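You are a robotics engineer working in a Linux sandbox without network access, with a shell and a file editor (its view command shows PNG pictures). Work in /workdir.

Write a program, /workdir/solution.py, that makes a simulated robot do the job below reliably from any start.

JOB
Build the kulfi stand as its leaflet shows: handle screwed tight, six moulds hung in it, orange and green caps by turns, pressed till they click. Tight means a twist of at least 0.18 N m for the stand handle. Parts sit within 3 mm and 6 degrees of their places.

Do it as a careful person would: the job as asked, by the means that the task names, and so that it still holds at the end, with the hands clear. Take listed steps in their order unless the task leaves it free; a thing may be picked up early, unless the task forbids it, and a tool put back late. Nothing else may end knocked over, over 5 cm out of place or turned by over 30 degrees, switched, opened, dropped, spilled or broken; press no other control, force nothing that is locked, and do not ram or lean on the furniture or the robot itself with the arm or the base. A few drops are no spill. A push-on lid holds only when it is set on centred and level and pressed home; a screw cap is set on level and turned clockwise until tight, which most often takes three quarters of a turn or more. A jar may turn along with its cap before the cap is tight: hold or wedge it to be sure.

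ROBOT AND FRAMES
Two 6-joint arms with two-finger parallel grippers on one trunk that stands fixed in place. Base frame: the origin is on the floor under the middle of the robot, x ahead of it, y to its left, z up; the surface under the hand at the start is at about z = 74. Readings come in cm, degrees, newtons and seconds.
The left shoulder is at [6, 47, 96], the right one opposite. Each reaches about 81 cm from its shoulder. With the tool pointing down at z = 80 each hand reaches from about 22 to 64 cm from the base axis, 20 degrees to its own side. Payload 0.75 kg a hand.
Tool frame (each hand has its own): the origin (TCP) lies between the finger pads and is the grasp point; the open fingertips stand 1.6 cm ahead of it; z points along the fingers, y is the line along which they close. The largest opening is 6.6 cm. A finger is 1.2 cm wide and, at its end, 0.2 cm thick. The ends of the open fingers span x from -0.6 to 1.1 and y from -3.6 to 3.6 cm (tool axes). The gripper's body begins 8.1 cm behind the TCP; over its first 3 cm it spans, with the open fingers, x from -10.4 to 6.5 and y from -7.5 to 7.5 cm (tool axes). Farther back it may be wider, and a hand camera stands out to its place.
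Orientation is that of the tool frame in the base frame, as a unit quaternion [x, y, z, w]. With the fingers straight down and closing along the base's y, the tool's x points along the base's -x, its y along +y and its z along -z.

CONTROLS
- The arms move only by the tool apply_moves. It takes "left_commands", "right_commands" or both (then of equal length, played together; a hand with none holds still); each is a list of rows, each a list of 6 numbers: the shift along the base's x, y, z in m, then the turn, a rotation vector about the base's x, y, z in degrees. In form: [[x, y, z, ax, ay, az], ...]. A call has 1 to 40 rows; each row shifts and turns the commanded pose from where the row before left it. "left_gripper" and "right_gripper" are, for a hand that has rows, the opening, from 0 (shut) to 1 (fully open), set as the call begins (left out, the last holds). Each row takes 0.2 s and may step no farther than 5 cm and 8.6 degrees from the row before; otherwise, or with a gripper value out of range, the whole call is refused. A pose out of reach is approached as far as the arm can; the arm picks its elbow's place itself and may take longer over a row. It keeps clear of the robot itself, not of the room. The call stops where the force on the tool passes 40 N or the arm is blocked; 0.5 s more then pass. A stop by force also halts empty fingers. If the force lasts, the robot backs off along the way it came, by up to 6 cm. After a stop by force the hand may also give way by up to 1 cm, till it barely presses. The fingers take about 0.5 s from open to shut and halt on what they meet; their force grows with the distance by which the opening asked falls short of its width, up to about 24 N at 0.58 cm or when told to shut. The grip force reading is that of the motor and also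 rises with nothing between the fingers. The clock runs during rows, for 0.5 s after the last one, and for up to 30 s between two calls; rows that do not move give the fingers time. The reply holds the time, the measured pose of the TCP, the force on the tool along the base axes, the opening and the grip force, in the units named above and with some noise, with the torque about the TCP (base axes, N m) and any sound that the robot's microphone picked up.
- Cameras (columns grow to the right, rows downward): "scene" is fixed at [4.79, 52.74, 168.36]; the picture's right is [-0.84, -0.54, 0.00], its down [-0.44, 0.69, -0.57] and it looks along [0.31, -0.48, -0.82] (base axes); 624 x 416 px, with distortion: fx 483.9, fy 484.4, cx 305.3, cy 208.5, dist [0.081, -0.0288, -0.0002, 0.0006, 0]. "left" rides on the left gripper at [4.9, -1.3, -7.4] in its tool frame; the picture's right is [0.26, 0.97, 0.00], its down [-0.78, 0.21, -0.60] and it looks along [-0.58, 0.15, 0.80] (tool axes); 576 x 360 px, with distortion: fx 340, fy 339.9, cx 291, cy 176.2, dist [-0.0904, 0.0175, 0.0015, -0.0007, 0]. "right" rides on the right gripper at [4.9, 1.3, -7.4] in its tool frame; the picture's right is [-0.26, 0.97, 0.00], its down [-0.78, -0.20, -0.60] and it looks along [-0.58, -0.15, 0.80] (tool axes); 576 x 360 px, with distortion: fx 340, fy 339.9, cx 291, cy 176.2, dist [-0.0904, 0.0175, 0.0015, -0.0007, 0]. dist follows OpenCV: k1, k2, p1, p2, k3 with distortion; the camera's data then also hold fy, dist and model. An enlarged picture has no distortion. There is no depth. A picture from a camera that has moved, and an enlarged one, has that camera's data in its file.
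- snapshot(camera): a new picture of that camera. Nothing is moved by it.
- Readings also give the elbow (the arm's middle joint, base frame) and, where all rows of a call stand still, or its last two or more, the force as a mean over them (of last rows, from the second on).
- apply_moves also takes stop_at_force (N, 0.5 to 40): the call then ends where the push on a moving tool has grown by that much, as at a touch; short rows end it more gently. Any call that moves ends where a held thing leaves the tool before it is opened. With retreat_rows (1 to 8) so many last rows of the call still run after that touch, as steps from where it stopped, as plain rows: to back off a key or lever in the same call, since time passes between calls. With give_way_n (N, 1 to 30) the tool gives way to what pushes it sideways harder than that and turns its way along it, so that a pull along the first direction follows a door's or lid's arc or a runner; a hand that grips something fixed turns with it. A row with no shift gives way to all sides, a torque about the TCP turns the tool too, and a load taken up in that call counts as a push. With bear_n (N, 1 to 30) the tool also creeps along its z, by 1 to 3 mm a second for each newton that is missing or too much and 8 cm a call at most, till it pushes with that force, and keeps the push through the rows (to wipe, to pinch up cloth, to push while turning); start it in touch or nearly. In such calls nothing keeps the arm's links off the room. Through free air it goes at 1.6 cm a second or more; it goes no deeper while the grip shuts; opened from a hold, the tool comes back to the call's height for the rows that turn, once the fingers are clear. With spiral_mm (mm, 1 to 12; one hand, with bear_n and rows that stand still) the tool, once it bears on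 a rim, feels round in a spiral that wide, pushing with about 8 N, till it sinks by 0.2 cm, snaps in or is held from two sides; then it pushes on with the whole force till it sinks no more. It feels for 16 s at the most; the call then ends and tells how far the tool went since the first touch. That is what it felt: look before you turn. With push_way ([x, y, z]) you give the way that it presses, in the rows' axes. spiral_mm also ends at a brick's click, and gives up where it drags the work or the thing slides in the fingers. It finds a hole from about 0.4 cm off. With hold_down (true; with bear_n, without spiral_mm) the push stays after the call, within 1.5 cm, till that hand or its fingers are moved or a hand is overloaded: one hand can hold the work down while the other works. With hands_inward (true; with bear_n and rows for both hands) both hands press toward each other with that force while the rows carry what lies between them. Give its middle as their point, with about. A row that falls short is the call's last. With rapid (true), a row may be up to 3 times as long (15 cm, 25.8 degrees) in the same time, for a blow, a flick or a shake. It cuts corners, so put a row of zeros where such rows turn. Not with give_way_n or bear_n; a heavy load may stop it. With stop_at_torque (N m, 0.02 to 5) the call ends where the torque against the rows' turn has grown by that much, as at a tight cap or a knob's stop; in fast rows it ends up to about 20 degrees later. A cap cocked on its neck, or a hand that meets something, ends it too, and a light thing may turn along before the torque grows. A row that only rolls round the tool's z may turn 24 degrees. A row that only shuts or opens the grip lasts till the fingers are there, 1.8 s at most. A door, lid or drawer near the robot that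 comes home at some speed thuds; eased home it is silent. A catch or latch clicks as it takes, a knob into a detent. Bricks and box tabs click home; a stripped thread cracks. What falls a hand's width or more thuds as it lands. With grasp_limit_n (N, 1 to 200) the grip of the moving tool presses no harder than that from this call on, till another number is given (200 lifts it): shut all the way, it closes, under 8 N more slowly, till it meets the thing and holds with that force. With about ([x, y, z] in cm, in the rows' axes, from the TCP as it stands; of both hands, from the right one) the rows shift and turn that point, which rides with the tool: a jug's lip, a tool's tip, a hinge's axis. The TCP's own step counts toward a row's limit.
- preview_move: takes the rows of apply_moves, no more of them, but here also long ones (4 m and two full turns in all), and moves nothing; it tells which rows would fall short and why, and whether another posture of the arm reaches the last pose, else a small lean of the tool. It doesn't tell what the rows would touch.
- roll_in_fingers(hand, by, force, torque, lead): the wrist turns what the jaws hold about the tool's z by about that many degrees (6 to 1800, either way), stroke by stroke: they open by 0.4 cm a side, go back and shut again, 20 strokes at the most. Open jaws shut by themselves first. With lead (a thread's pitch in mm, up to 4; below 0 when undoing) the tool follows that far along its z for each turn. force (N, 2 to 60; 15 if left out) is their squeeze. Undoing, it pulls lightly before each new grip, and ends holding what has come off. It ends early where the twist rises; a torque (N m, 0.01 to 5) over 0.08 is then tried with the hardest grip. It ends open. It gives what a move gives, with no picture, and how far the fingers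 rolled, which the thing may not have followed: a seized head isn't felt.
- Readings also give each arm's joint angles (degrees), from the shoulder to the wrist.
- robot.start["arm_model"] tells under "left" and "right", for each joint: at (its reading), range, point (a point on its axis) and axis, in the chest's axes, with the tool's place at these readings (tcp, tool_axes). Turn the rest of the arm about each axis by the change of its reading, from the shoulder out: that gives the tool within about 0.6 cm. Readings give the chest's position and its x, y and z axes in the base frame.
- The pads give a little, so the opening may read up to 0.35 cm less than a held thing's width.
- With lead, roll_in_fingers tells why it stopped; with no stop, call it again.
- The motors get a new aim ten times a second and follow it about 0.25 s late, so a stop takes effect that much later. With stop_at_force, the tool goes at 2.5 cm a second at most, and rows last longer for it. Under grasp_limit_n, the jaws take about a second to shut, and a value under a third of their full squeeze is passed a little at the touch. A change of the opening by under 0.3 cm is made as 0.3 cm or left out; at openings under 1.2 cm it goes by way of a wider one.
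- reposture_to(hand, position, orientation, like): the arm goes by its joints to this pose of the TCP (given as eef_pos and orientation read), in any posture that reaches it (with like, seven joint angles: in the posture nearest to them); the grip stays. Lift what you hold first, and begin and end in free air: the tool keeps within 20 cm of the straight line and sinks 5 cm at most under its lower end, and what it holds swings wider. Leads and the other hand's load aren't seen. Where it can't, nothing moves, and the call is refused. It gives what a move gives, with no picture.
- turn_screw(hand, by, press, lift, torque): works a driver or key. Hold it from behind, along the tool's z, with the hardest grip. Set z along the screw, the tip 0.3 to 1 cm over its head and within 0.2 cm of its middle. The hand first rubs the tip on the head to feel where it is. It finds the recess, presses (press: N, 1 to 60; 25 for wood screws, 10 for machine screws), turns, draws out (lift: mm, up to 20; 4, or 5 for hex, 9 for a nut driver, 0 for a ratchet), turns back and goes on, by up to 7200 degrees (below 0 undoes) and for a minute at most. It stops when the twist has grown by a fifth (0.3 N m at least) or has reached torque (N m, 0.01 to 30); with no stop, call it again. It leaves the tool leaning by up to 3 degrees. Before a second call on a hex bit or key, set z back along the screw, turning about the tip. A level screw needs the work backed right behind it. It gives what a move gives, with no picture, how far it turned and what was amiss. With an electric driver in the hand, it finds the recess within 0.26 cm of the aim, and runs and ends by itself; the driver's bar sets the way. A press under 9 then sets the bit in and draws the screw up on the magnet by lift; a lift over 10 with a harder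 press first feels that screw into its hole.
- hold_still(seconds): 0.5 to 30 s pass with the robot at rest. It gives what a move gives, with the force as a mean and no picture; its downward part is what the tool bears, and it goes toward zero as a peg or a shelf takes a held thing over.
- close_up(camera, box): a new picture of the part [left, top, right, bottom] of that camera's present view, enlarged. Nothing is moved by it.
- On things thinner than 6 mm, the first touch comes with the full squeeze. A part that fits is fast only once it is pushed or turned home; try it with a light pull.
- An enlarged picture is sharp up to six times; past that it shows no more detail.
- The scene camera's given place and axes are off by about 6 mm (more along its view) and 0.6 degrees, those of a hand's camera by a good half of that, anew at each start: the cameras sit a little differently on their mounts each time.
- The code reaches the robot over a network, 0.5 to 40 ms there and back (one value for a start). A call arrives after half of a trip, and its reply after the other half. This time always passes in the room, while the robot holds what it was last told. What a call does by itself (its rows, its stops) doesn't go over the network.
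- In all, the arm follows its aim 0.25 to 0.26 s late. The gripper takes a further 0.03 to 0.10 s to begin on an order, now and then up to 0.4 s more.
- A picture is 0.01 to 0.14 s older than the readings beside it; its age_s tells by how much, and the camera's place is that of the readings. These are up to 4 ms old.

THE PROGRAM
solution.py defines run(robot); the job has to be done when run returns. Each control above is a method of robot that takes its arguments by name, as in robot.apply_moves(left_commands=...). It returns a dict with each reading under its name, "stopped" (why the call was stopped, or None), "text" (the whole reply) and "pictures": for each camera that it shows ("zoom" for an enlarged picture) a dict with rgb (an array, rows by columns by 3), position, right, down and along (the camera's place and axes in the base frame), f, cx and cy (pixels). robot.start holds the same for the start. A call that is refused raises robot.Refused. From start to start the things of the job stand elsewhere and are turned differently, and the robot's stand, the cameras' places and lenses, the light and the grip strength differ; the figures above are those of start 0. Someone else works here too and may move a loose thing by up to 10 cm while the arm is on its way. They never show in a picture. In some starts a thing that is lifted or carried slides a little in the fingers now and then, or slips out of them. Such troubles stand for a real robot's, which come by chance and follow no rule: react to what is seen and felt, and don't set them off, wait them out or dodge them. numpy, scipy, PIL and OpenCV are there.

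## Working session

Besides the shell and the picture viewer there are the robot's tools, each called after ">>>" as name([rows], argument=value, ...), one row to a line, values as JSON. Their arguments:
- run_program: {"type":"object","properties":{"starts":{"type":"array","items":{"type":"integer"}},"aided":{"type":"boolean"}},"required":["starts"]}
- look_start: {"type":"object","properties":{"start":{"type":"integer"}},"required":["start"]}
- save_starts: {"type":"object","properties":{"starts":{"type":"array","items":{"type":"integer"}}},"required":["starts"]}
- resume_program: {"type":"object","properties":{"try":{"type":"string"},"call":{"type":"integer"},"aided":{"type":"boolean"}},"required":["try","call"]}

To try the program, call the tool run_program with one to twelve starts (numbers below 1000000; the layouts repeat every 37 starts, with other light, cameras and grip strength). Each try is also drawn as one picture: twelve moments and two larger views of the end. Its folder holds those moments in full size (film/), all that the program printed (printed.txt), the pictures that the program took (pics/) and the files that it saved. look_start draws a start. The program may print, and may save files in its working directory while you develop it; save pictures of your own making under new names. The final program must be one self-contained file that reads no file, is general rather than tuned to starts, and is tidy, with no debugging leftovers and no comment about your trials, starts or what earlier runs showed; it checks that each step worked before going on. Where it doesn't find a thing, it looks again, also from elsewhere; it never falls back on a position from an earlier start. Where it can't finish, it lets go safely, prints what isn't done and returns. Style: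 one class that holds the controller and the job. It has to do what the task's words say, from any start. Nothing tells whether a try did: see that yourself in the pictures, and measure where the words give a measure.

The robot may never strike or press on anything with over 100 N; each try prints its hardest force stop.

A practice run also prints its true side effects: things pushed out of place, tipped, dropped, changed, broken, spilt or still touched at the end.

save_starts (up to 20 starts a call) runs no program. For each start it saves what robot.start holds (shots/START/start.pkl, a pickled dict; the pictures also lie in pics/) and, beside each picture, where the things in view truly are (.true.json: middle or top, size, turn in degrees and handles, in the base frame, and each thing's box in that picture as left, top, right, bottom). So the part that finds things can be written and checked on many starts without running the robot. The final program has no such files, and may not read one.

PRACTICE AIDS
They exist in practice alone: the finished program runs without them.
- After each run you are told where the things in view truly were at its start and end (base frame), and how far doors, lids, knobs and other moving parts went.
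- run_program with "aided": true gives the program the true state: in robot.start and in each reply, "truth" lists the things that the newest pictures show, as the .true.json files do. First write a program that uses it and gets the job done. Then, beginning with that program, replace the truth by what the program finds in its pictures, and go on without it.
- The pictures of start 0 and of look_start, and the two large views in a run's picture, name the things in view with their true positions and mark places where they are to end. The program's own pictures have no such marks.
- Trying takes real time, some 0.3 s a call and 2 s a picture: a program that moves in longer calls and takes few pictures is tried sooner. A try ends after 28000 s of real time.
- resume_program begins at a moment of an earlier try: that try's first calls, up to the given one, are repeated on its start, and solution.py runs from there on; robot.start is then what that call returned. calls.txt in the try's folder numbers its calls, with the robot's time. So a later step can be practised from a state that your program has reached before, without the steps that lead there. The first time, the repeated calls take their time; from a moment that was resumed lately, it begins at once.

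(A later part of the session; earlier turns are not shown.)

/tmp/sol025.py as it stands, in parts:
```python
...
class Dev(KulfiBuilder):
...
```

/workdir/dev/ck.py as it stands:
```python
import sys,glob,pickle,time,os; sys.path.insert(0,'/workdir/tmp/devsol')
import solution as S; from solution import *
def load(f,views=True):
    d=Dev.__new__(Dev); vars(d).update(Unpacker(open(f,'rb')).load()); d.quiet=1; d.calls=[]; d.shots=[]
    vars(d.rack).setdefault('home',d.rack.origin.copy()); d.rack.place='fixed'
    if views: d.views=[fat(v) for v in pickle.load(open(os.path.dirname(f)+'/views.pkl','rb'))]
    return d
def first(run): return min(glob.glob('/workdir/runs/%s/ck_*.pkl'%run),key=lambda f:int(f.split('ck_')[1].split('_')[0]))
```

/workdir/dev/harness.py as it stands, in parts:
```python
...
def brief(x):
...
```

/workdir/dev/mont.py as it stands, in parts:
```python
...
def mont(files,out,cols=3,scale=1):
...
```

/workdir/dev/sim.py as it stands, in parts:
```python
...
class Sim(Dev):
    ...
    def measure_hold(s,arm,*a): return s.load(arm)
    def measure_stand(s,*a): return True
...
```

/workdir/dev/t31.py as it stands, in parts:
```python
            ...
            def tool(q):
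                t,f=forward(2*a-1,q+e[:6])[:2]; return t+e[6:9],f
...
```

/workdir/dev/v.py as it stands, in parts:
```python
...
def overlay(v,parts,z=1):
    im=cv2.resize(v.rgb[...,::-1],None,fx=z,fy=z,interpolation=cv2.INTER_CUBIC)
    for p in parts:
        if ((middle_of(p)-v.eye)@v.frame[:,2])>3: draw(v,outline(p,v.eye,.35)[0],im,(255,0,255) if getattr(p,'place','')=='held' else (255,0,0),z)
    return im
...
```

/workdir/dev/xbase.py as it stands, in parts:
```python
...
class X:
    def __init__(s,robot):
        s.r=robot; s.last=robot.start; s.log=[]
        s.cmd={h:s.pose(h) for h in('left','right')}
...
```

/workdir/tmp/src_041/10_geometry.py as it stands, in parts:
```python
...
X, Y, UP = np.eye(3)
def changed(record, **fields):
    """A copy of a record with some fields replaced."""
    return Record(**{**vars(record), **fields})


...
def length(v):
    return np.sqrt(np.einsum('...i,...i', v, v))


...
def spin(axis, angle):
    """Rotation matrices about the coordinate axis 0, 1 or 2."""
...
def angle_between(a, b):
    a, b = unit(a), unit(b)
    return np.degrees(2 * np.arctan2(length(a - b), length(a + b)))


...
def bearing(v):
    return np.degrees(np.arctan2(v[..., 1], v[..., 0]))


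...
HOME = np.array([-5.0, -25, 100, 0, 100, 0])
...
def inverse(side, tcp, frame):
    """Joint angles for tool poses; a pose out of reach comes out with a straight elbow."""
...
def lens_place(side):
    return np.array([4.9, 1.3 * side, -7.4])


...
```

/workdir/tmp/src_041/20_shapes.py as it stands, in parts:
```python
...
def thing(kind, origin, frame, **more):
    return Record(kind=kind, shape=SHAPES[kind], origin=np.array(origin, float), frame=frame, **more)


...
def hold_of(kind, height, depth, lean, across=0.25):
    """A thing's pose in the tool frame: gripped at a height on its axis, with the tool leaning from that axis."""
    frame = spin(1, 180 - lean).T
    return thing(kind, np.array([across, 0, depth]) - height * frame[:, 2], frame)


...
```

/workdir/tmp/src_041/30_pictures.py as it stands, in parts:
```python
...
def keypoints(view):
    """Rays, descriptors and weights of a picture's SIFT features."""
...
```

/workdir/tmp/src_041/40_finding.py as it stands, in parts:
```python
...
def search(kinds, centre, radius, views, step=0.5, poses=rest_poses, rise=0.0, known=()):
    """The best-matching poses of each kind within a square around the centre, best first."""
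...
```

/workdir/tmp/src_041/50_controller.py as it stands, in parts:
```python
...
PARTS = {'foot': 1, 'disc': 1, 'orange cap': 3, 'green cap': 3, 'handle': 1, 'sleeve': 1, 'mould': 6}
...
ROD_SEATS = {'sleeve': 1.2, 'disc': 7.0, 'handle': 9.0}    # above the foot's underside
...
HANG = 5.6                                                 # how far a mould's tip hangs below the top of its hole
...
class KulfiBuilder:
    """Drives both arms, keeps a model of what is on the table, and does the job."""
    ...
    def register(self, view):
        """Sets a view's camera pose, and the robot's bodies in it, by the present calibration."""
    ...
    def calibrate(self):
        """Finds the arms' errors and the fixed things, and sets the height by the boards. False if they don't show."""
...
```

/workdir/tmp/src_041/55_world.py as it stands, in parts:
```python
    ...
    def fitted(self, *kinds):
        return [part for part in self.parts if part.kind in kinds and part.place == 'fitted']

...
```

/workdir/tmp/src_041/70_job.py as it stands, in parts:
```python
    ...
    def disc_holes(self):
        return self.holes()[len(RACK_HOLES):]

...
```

View /workdir/tmp/a.png

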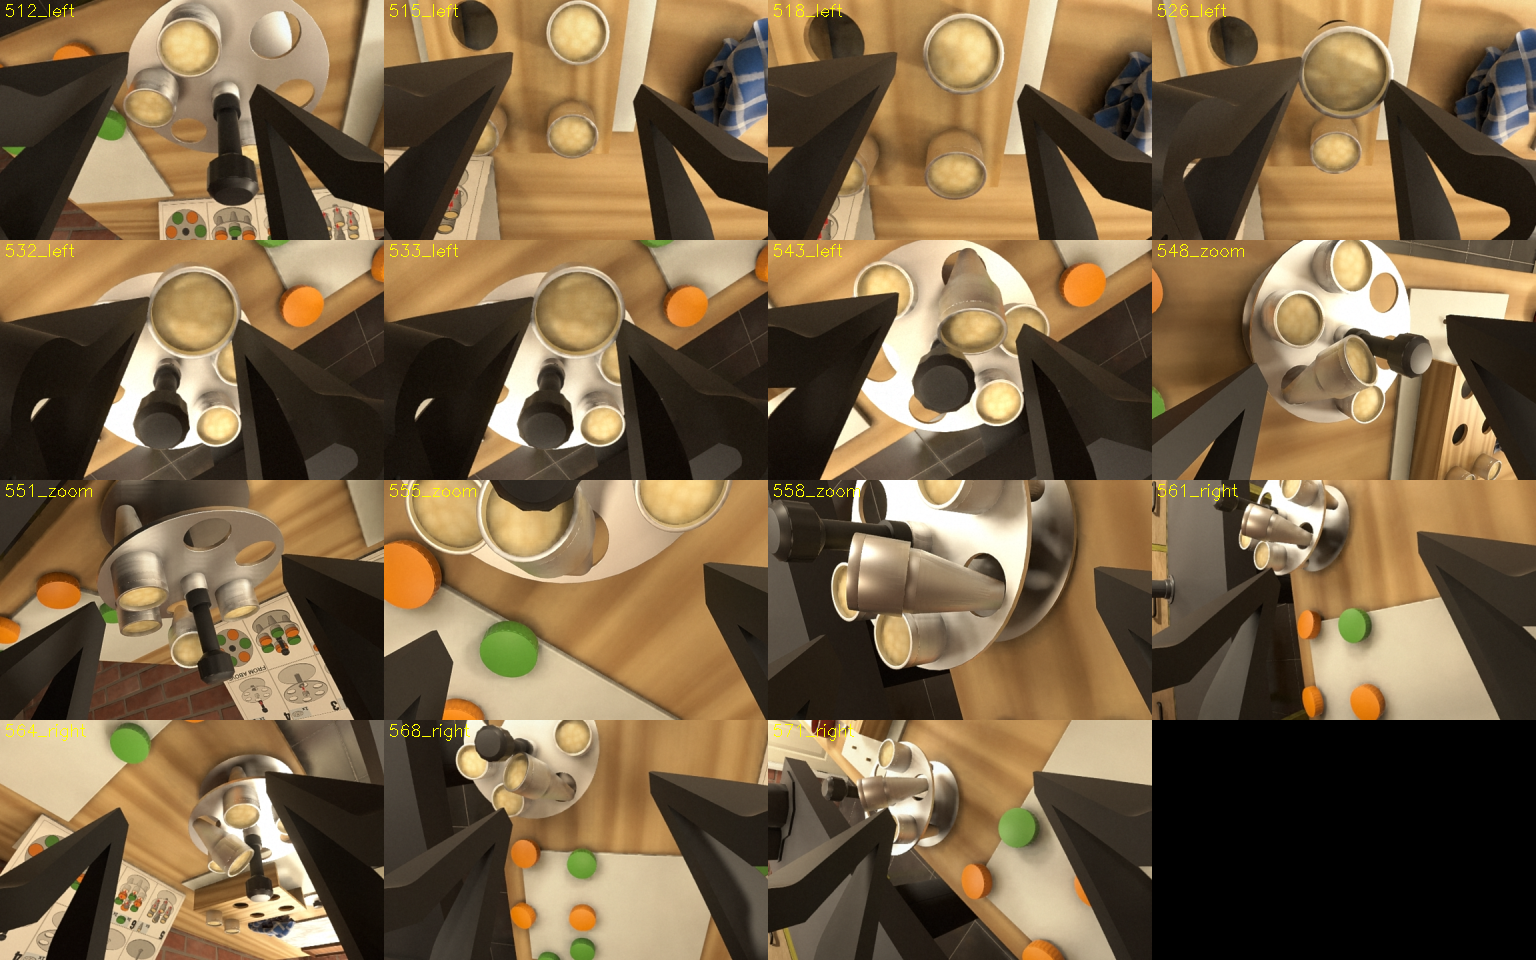

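```bash
cd /workdir; cat runs/041_start117/pics/532_left.json; echo; cat runs/041_start117/pics/548_zoom.json; echo; ./m 041 117 1098 1285 2; cat dev/v.py | cut -c1-200
```

```text
{"position": [38.22, -6.07, 101.87], "right": [-0.5326, -0.8398, 0.1053], "down": [-0.8072, 0.5413, 0.2352], "along": [-0.2545, 0.0402, -0.9663], "f": 340.0, "cx": 291.0, "cy": 176.2, "fy": 339.9, "dist": [-0.0904, 0.0175, 0.0015, -0.0007, 0], "model": "radial", "age_s": 0.021}
{"position": [28.86, -16.79, 104.37], "right": [-0.1485, 0.8327, 0.5334], "down": [0.9235, -0.0761, 0.3759], "along": [0.3536, 0.5484, -0.7578], "f": 437.8, "cx": 301.2, "cy": 242.1, "age_s": 0.043}
25
# v.py RUN_or_START n n ... : pictures with the model drawn in (suffix r = raw)
from off import *
import os
def log(run):
    d=sorted(glob.glob('/workdir/runs/*_start'+run if '_' not in run else '/workdir/runs/'+run))[-1]
    D=pickle.load(open(d+'/log.pkl','rb')); D['by']={v.n:v for v in D['shots']}; D['dir']=d; return D
def shot(D,n):
    v=D['by'][n]
    if v.rgb.ndim<3: v.rgb=cv2.imdecode(v.rgb,cv2.IMREAD_COLOR)
    return v
def overlay(v,parts,z=1):
    im=cv2.resize(v.rgb[...,::-1],None,fx=z,fy=z,interpolation=cv2.INTER_CUBIC)
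    for p in parts:
        if ((middle_of(p)-v.eye)@v.frame[:,2])>3: draw(v,outline(p,v.eye,.35)[0],im,(255,0,255) if getattr(p,'place','')=='held' else (255,0,0),z)
    return im
if __name__=='__main__':
    if os.path.exists('/workdir/tmp/a.png'): os.remove('/workdir/tmp/a.png')
    D=log(sys.argv[1]); ims=[]
    for a in sys.argv[2:]:
        v=shot(D,int(a.rstrip('r'))); z=(1 if len(sys.argv)>4 else 1.5)*576/v.rgb.shape[1] if len(sys.argv)>3 else 1152/v.rgb.shape[1]
        im=overlay(v,[] if a[-1]=='r' else [thing(k,o,f,place=p) for k,o,f,p in v.model if p not in('hand','lost')],z); cv2.putText(im,a,(5,20),0,.6,(0,255,0),2); ims.append(im)
    mont(ims,'/workdir/tmp/a.png',1 if len(ims)==1 else 2 if len(ims)<=4 else 3)
```

View /workdir/tmp/a.png

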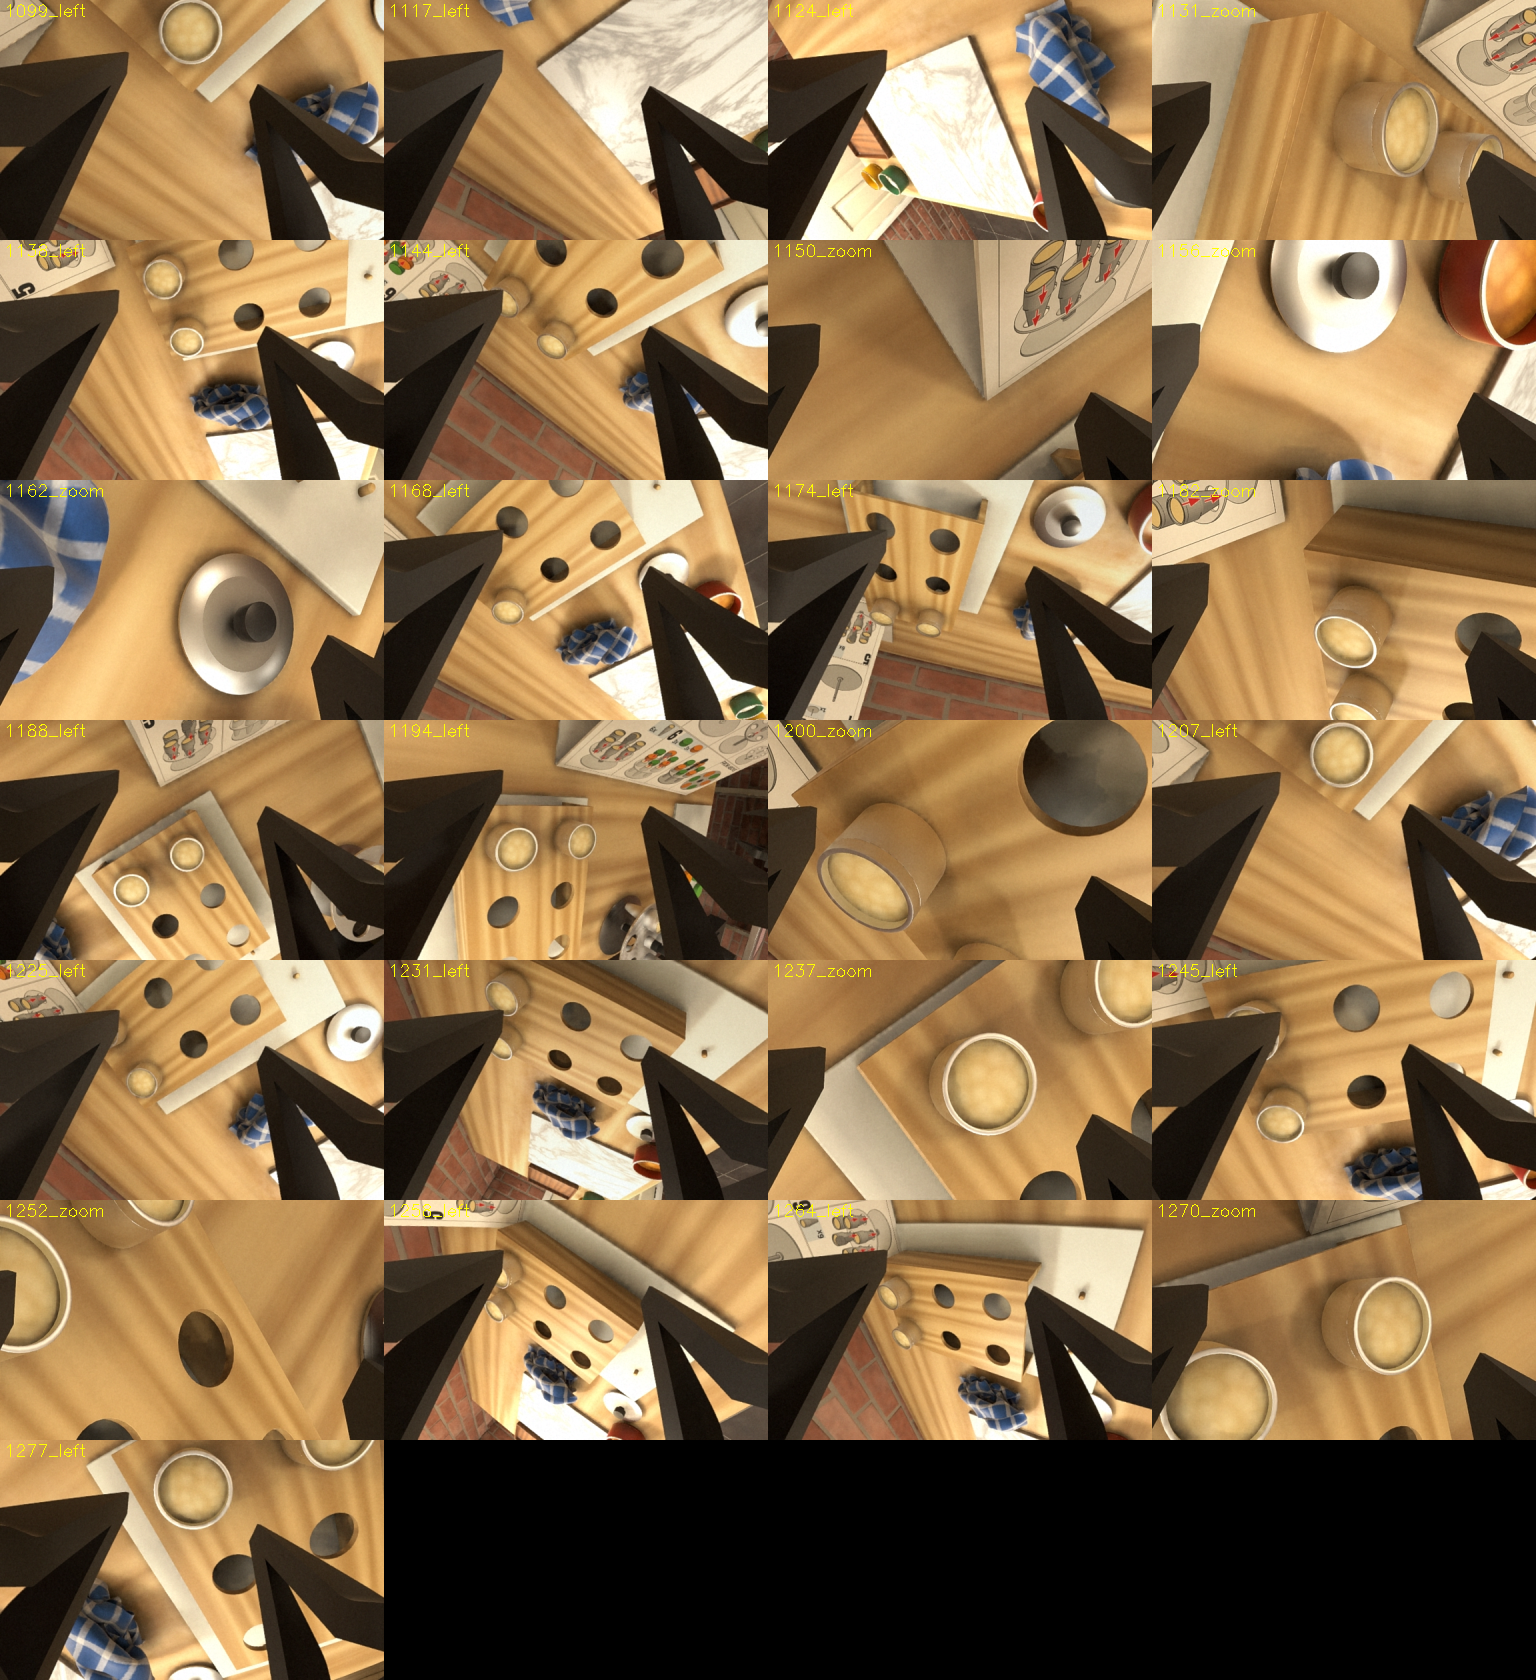

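```bash
cd /workdir/dev && cat > fin.py <<'E'
"""rebuild a calibrated builder from the pics/ of a final-build run"""
from ck import *
import json
from v import overlay; from mont import mont
def mount(side): return Rotation.from_matrix(np.c_[[-.26*side,.97,0],[-.78,-.205*side,-.6],[-.58,-.15*side,.8]]).as_matrix()
def pic(d,n,side=None,gap=6.6):
    f=glob.glob('%s/pics/%03d_*.png'%(d.dir,n))[0]; j=json.load(open(f[:-3]+'json')); side=side or (-1 if 'left' in f else 1)
    F=Rotation.from_matrix(np.c_[j['right'],j['down'],j['along']]).as_matrix(); tool=F@mount(side).T; eye=np.array(j['position'])
    q=inverse(side,eye-tool@lens_place(side),tool)
    return d.register(Record(rgb=cv2.imread(f)[...,::-1].copy(),side=side,q=q,read_pose=(eye,F),focal=np.array([j['f'],j.get('fy',j['f'])]),centre=np.array([j['cx'],j['cy']]),
        distortion=np.array(j.get('dist',np.zeros(5)),float),postures=[(q,gap) if s==side else (HOME,6.6) for s in(-1,1)],n=n))
def rebuild(run):
    d=Dev.__new__(Dev); d.note=lambda r:[vars(a).update(q=HOME.copy(),gap=6.6) for a in d.arms]; KulfiBuilder.__init__(d,Record(start=0)); d.quiet=1; d.n=0; d.depth=0; d.dir='/workdir/runs/'+run
    ns=sorted({int(os.path.basename(f).split('_')[0]) for f in glob.glob(d.dir+'/pics/*.png')})[1:31]
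    d.views=[pic(d,n) for n in ns]
    for v in d.views: v.features=keypoints(v)
    d.calibrate(); return d
E
cat > t49.py <<'E'
from fin import *
d=rebuild('041_start117'); print(d.rack.origin)
V=[pic(d,n) for n in (561,564,568,571)]
foot=thing('foot',[33.4,-1.3,74],np.eye(3),place='fitted'); d.parts=[foot]+[thing(k,[33.4,-1.3,74+ROD_SEATS[k]],spin(2,12.),place='fitted') for k in ROD_SEATS]; d.tight=True
print(d.measure_stand(V,.8,(0,20,-20)),foot.origin,bearing(d.parts[2].frame[:,0]),d.disc_holes())
for h in d.disc_holes():
    if min(length(h[:2]-p) for p in ([31.5,-7.1],[39.6,0],[27.3,-2.6]))<2: d.parts.append(thing('mould',h-HANG*UP,np.eye(3),place='fitted'))
a=d.left; m=thing('mould',[0,0,0],np.eye(3),place='hand'); d.parts.append(m); ims=[]
a.held=m; a.width=a.gap=4.1; a.support=0
v=pic(d,526,gap=4.1); a.q=v.q; t,f=d.tool(a); print('tool tilt',angle_between(f[:,2],-UP))
a.hold=hold_of('mould',7.3,.6,0); a.hold=thing('mould',np.array([.25,0,.6])-7.3*f[2],f.T)
for n in (526,532,533):
    v=pic(d,n,gap=4.1); a.q=v.q
    if n<533: r=d.measure_hold(a,[v]); print(n,brief(r),r.origin)
    else: print(d.measure_stand([v]),foot.origin,bearing(d.parts[2].frame[:,0]))
    ims.append(overlay(v,d.fitted(*PARTS)+[changed(d.load(a),place='held')],1.3))
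mont(ims,'/workdir/tmp/a.png',2)
E
python3 t49.py 2>&1 | tail -20
```

```text
[44.86 26.58 74.8 ]
      stand fit s0.55 n1336 views4
      stand fit s0.49 n1345 views4
      stand fit s0.49 n1338 views4
True [32.99 -0.84 74.21] 12.1125154670722 [[39.05  0.46 81.59]
 [34.9   5.06 81.59]
 [28.83  3.76 81.59]
 [26.93 -2.14 81.59]
 [31.09 -6.74 81.59]
 [37.15 -5.44 81.59]]
tool tilt 10.372988346261808
526 mould[50.03 30.4  85.02] t12.4 s0.67 [50.94 30.24 80.82]
532 mould[37.24 -5.26 87.42] t3.6 s0.65 [37.43 -5.06 83.13]
      stand fit s0.58 n396 views1
True [32.96 -0.9  73.94] 13.977277205744395
```

View /workdir/tmp/a.png

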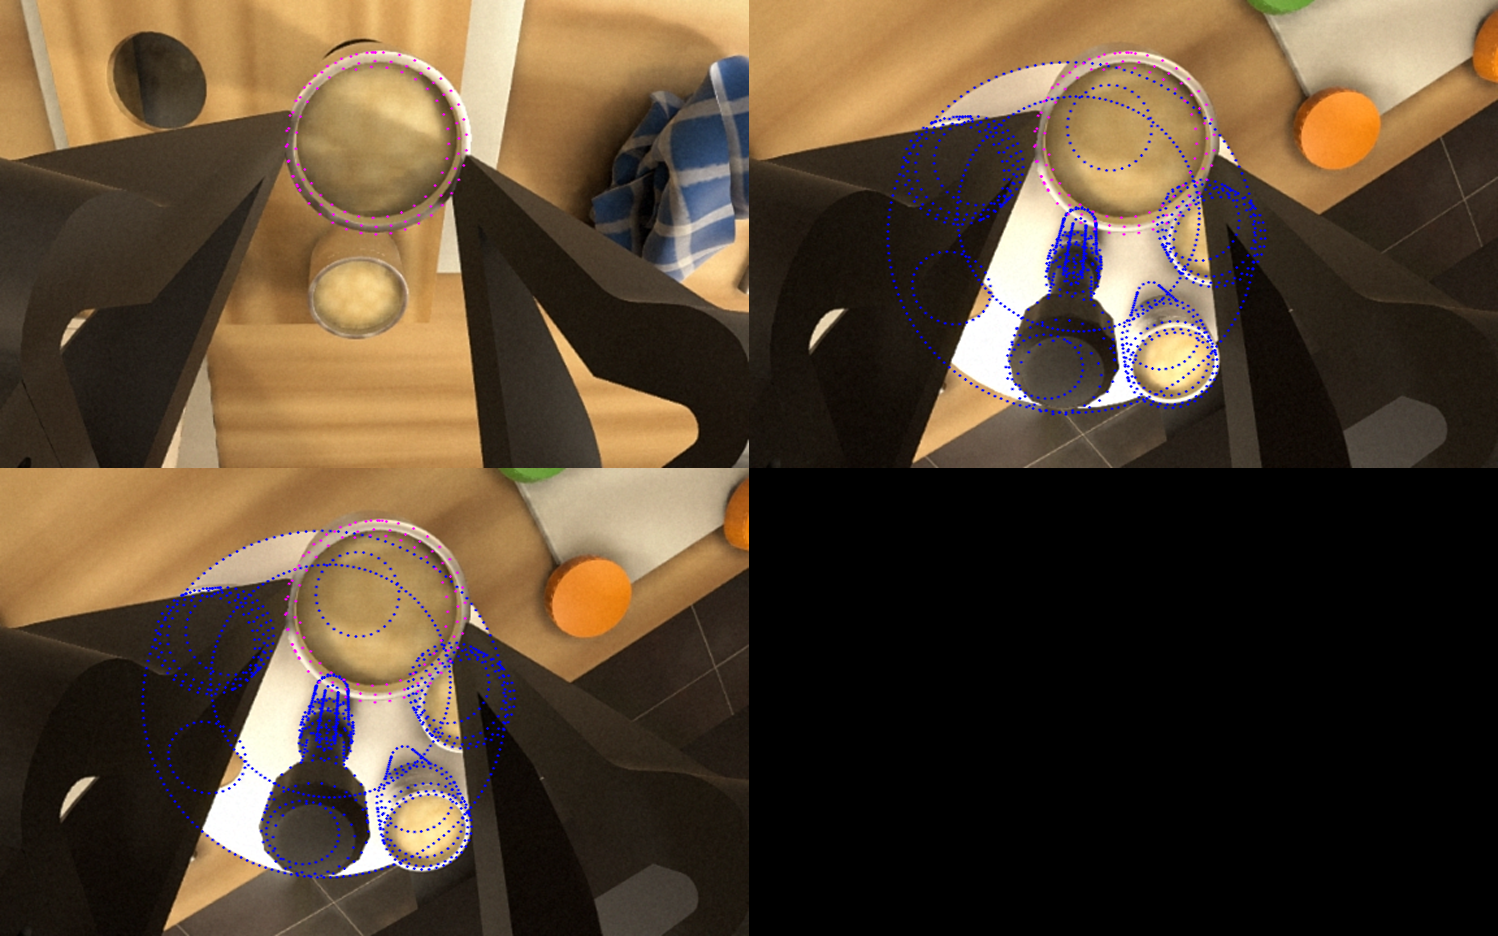

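```bash
cd /workdir/dev && cat > t50.py <<'E'
from ck import *
import re
out=[]
for r in sorted(glob.glob('/workdir/runs/03[4-9]_start*')+glob.glob('/workdir/runs/040_*')):
    if not os.path.exists(r+'/printed.txt'): continue
    lean=None
    for l in open(r+'/printed.txt'):
        m=re.search(r'> take mould.*visit\(\w+ lean(-?\d+)',l)
        if m: lean=int(m[1])
        m=re.search(r'\[(\d+) .*measure_hold = mould.* t([\d.]+) s([\d.]+).*off\[(.*)\] tilt(\d+)',l)
        if m and lean is not None: out.append((lean,abs(float(m[2])-int(m[5])),float(m[3]),r[-11:],int(m[1])))
L=np.array([o[:3] for o in out])
for a,b in ((-140,-60),(-60,-40),(-40,-25),(-25,-15),(-15,-5),(-5,5),(5,15),(15,25),(25,40),(40,60),(60,140)):
    e=L[(L[:,0]>a)&(L[:,0]<=b),1]
    if len(e): print(a,b,len(e),np.percentile(e,[50,90,100]),(e>5).sum())
E
python3 t50.py; cat ../runs/03[4-9]*/printed.txt ../runs/040*/printed.txt | grep -A2 "> put .* mould.* t0.0" | grep "lower" | sed 's/.*= *//' | awk '{print $1}' | sort -n | awk '{a[NR]=$1} END{print NR,a[1],a[int(NR/2)],a[int(NR*.95)],a[NR-3],a[NR-2],a[NR-1],a[NR]}'
```

```text
-140 -60 100 [0.6  1.31 1.8 ] 0
-60 -40 41 [0.5 0.9 1.7] 0
-40 -25 22 [0.5  0.98 1.6 ] 0
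-25 -15 30 [0.65 1.11 1.9 ] 0
-15 -5 133 [0.5  0.98 1.7 ] 0
-5 5 120 [0.6 1.5 2. ] 0
5 15 42 [ 1.3   1.99 12.4 ] 3
15 25 32 [0.7  2.18 3.6 ] 0
25 40 59 [1.1 2.5 4.3] 0
40 60 26 [0.75 1.4  1.6 ] 0
60 140 16 [0.4 0.8 1. ] 0
273 0.05 0.31 0.43 0.53 0.58 0.78 2.30
```

```bash
cd /workdir && cat > k <<'E'
#!/usr/bin/env python3
# k RUN START a b: calls between the pictures a and b (final-build runs): call:duration, pictures by their number
import sys,glob,os
r=f'/workdir/runs/{sys.argv[1]}_start{sys.argv[2]}'; a,b=map(int,sys.argv[3:5])
P=sorted((int(os.path.basename(f).split('_')[0]),os.path.basename(f)[:-4]) for f in glob.glob(r+'/pics/*.png')); P=[p for p in P if p[0]]
t=0; cur=0
for l in open(r+'/calls.txt'):
    w=l.split(); dt=float(w[1])-t; t=float(w[1])
    if w[3] in('snapshot','close_up'):
        cur,name=P.pop(0)
        if a<=cur<=b: print(f'\n[{w[0]}] {name}',end=' ')
    elif a<=cur<b and w[3]!='preview_move': print(f'{w[3][0]}{dt:.1f}',*w[4:],end=' ')
E
chmod +x k; ./k 041 117 1090 1117;  ./k 041 117 1203 1225; ./k 041 117 1270 1352; ./k 041 117 515 543; echo; ./m 041 117 1273 1352
```

```text
[1030] 1090_zoom a3.5 
[1033] 1093_zoom a8.5 a1.9 a0.9 
[1039] 1099_left a1.5 
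[1042] 1102_left a1.1 a1.0 a2.6 a1.1 a2.0 a1.1 a2.7 r0.8 a1.1 
[1057] 1117_left 
[1141] 1203_zoom a4.7 a0.9 
[1145] 1207_left a1.5 
[1148] 1210_left a1.3 a2.6 a0.9 a1.1 a2.9 a1.1 a1.9 r0.8 a1.1 
[1163] 1225_left 
[1207] 1270_zoom a1.9 a0.9 
[1211] 1274_left a1.5 
[1214] 1277_left a1.2 a1.6 a1.1 a2.1 
[1222] 1285_left a3.7 r0.7 
[1226] 1289_zoom a4.9 
[1229] 1292_zoom 
[1230] 1293_left a8.5 a1.3 
[1235] 1298_left a1.9 a2.3 a0.9 a1.3 a1.6 
[1245] 1308_left a1.3 a0.9 
[1249] 1312_zoom a5.4 r0.7 
[1253] 1317_zoom a7.5 a0.9 
[1257] 1321_left a1.9 a0.9 a0.9 a2.6 a0.9 a1.1 a3.5 
[1271] 1335_left a4.9 a6.9 r0.7 
[1277] 1341_left 
[1278] 1342_left a2.1 a4.1 a0.9 a1.3 a1.5 
[1288] 1352_left 
[474] 515_left a1.7 
[477] 518_left a1.1 a1.7 a1.7 a3.5 
[485] 526_left a8.5 a2.9 
[490] 532_left 
[491] 533_left a1.9 a4.5 a0.9 a1.3 a1.5 
[501] 543_left 
15
```

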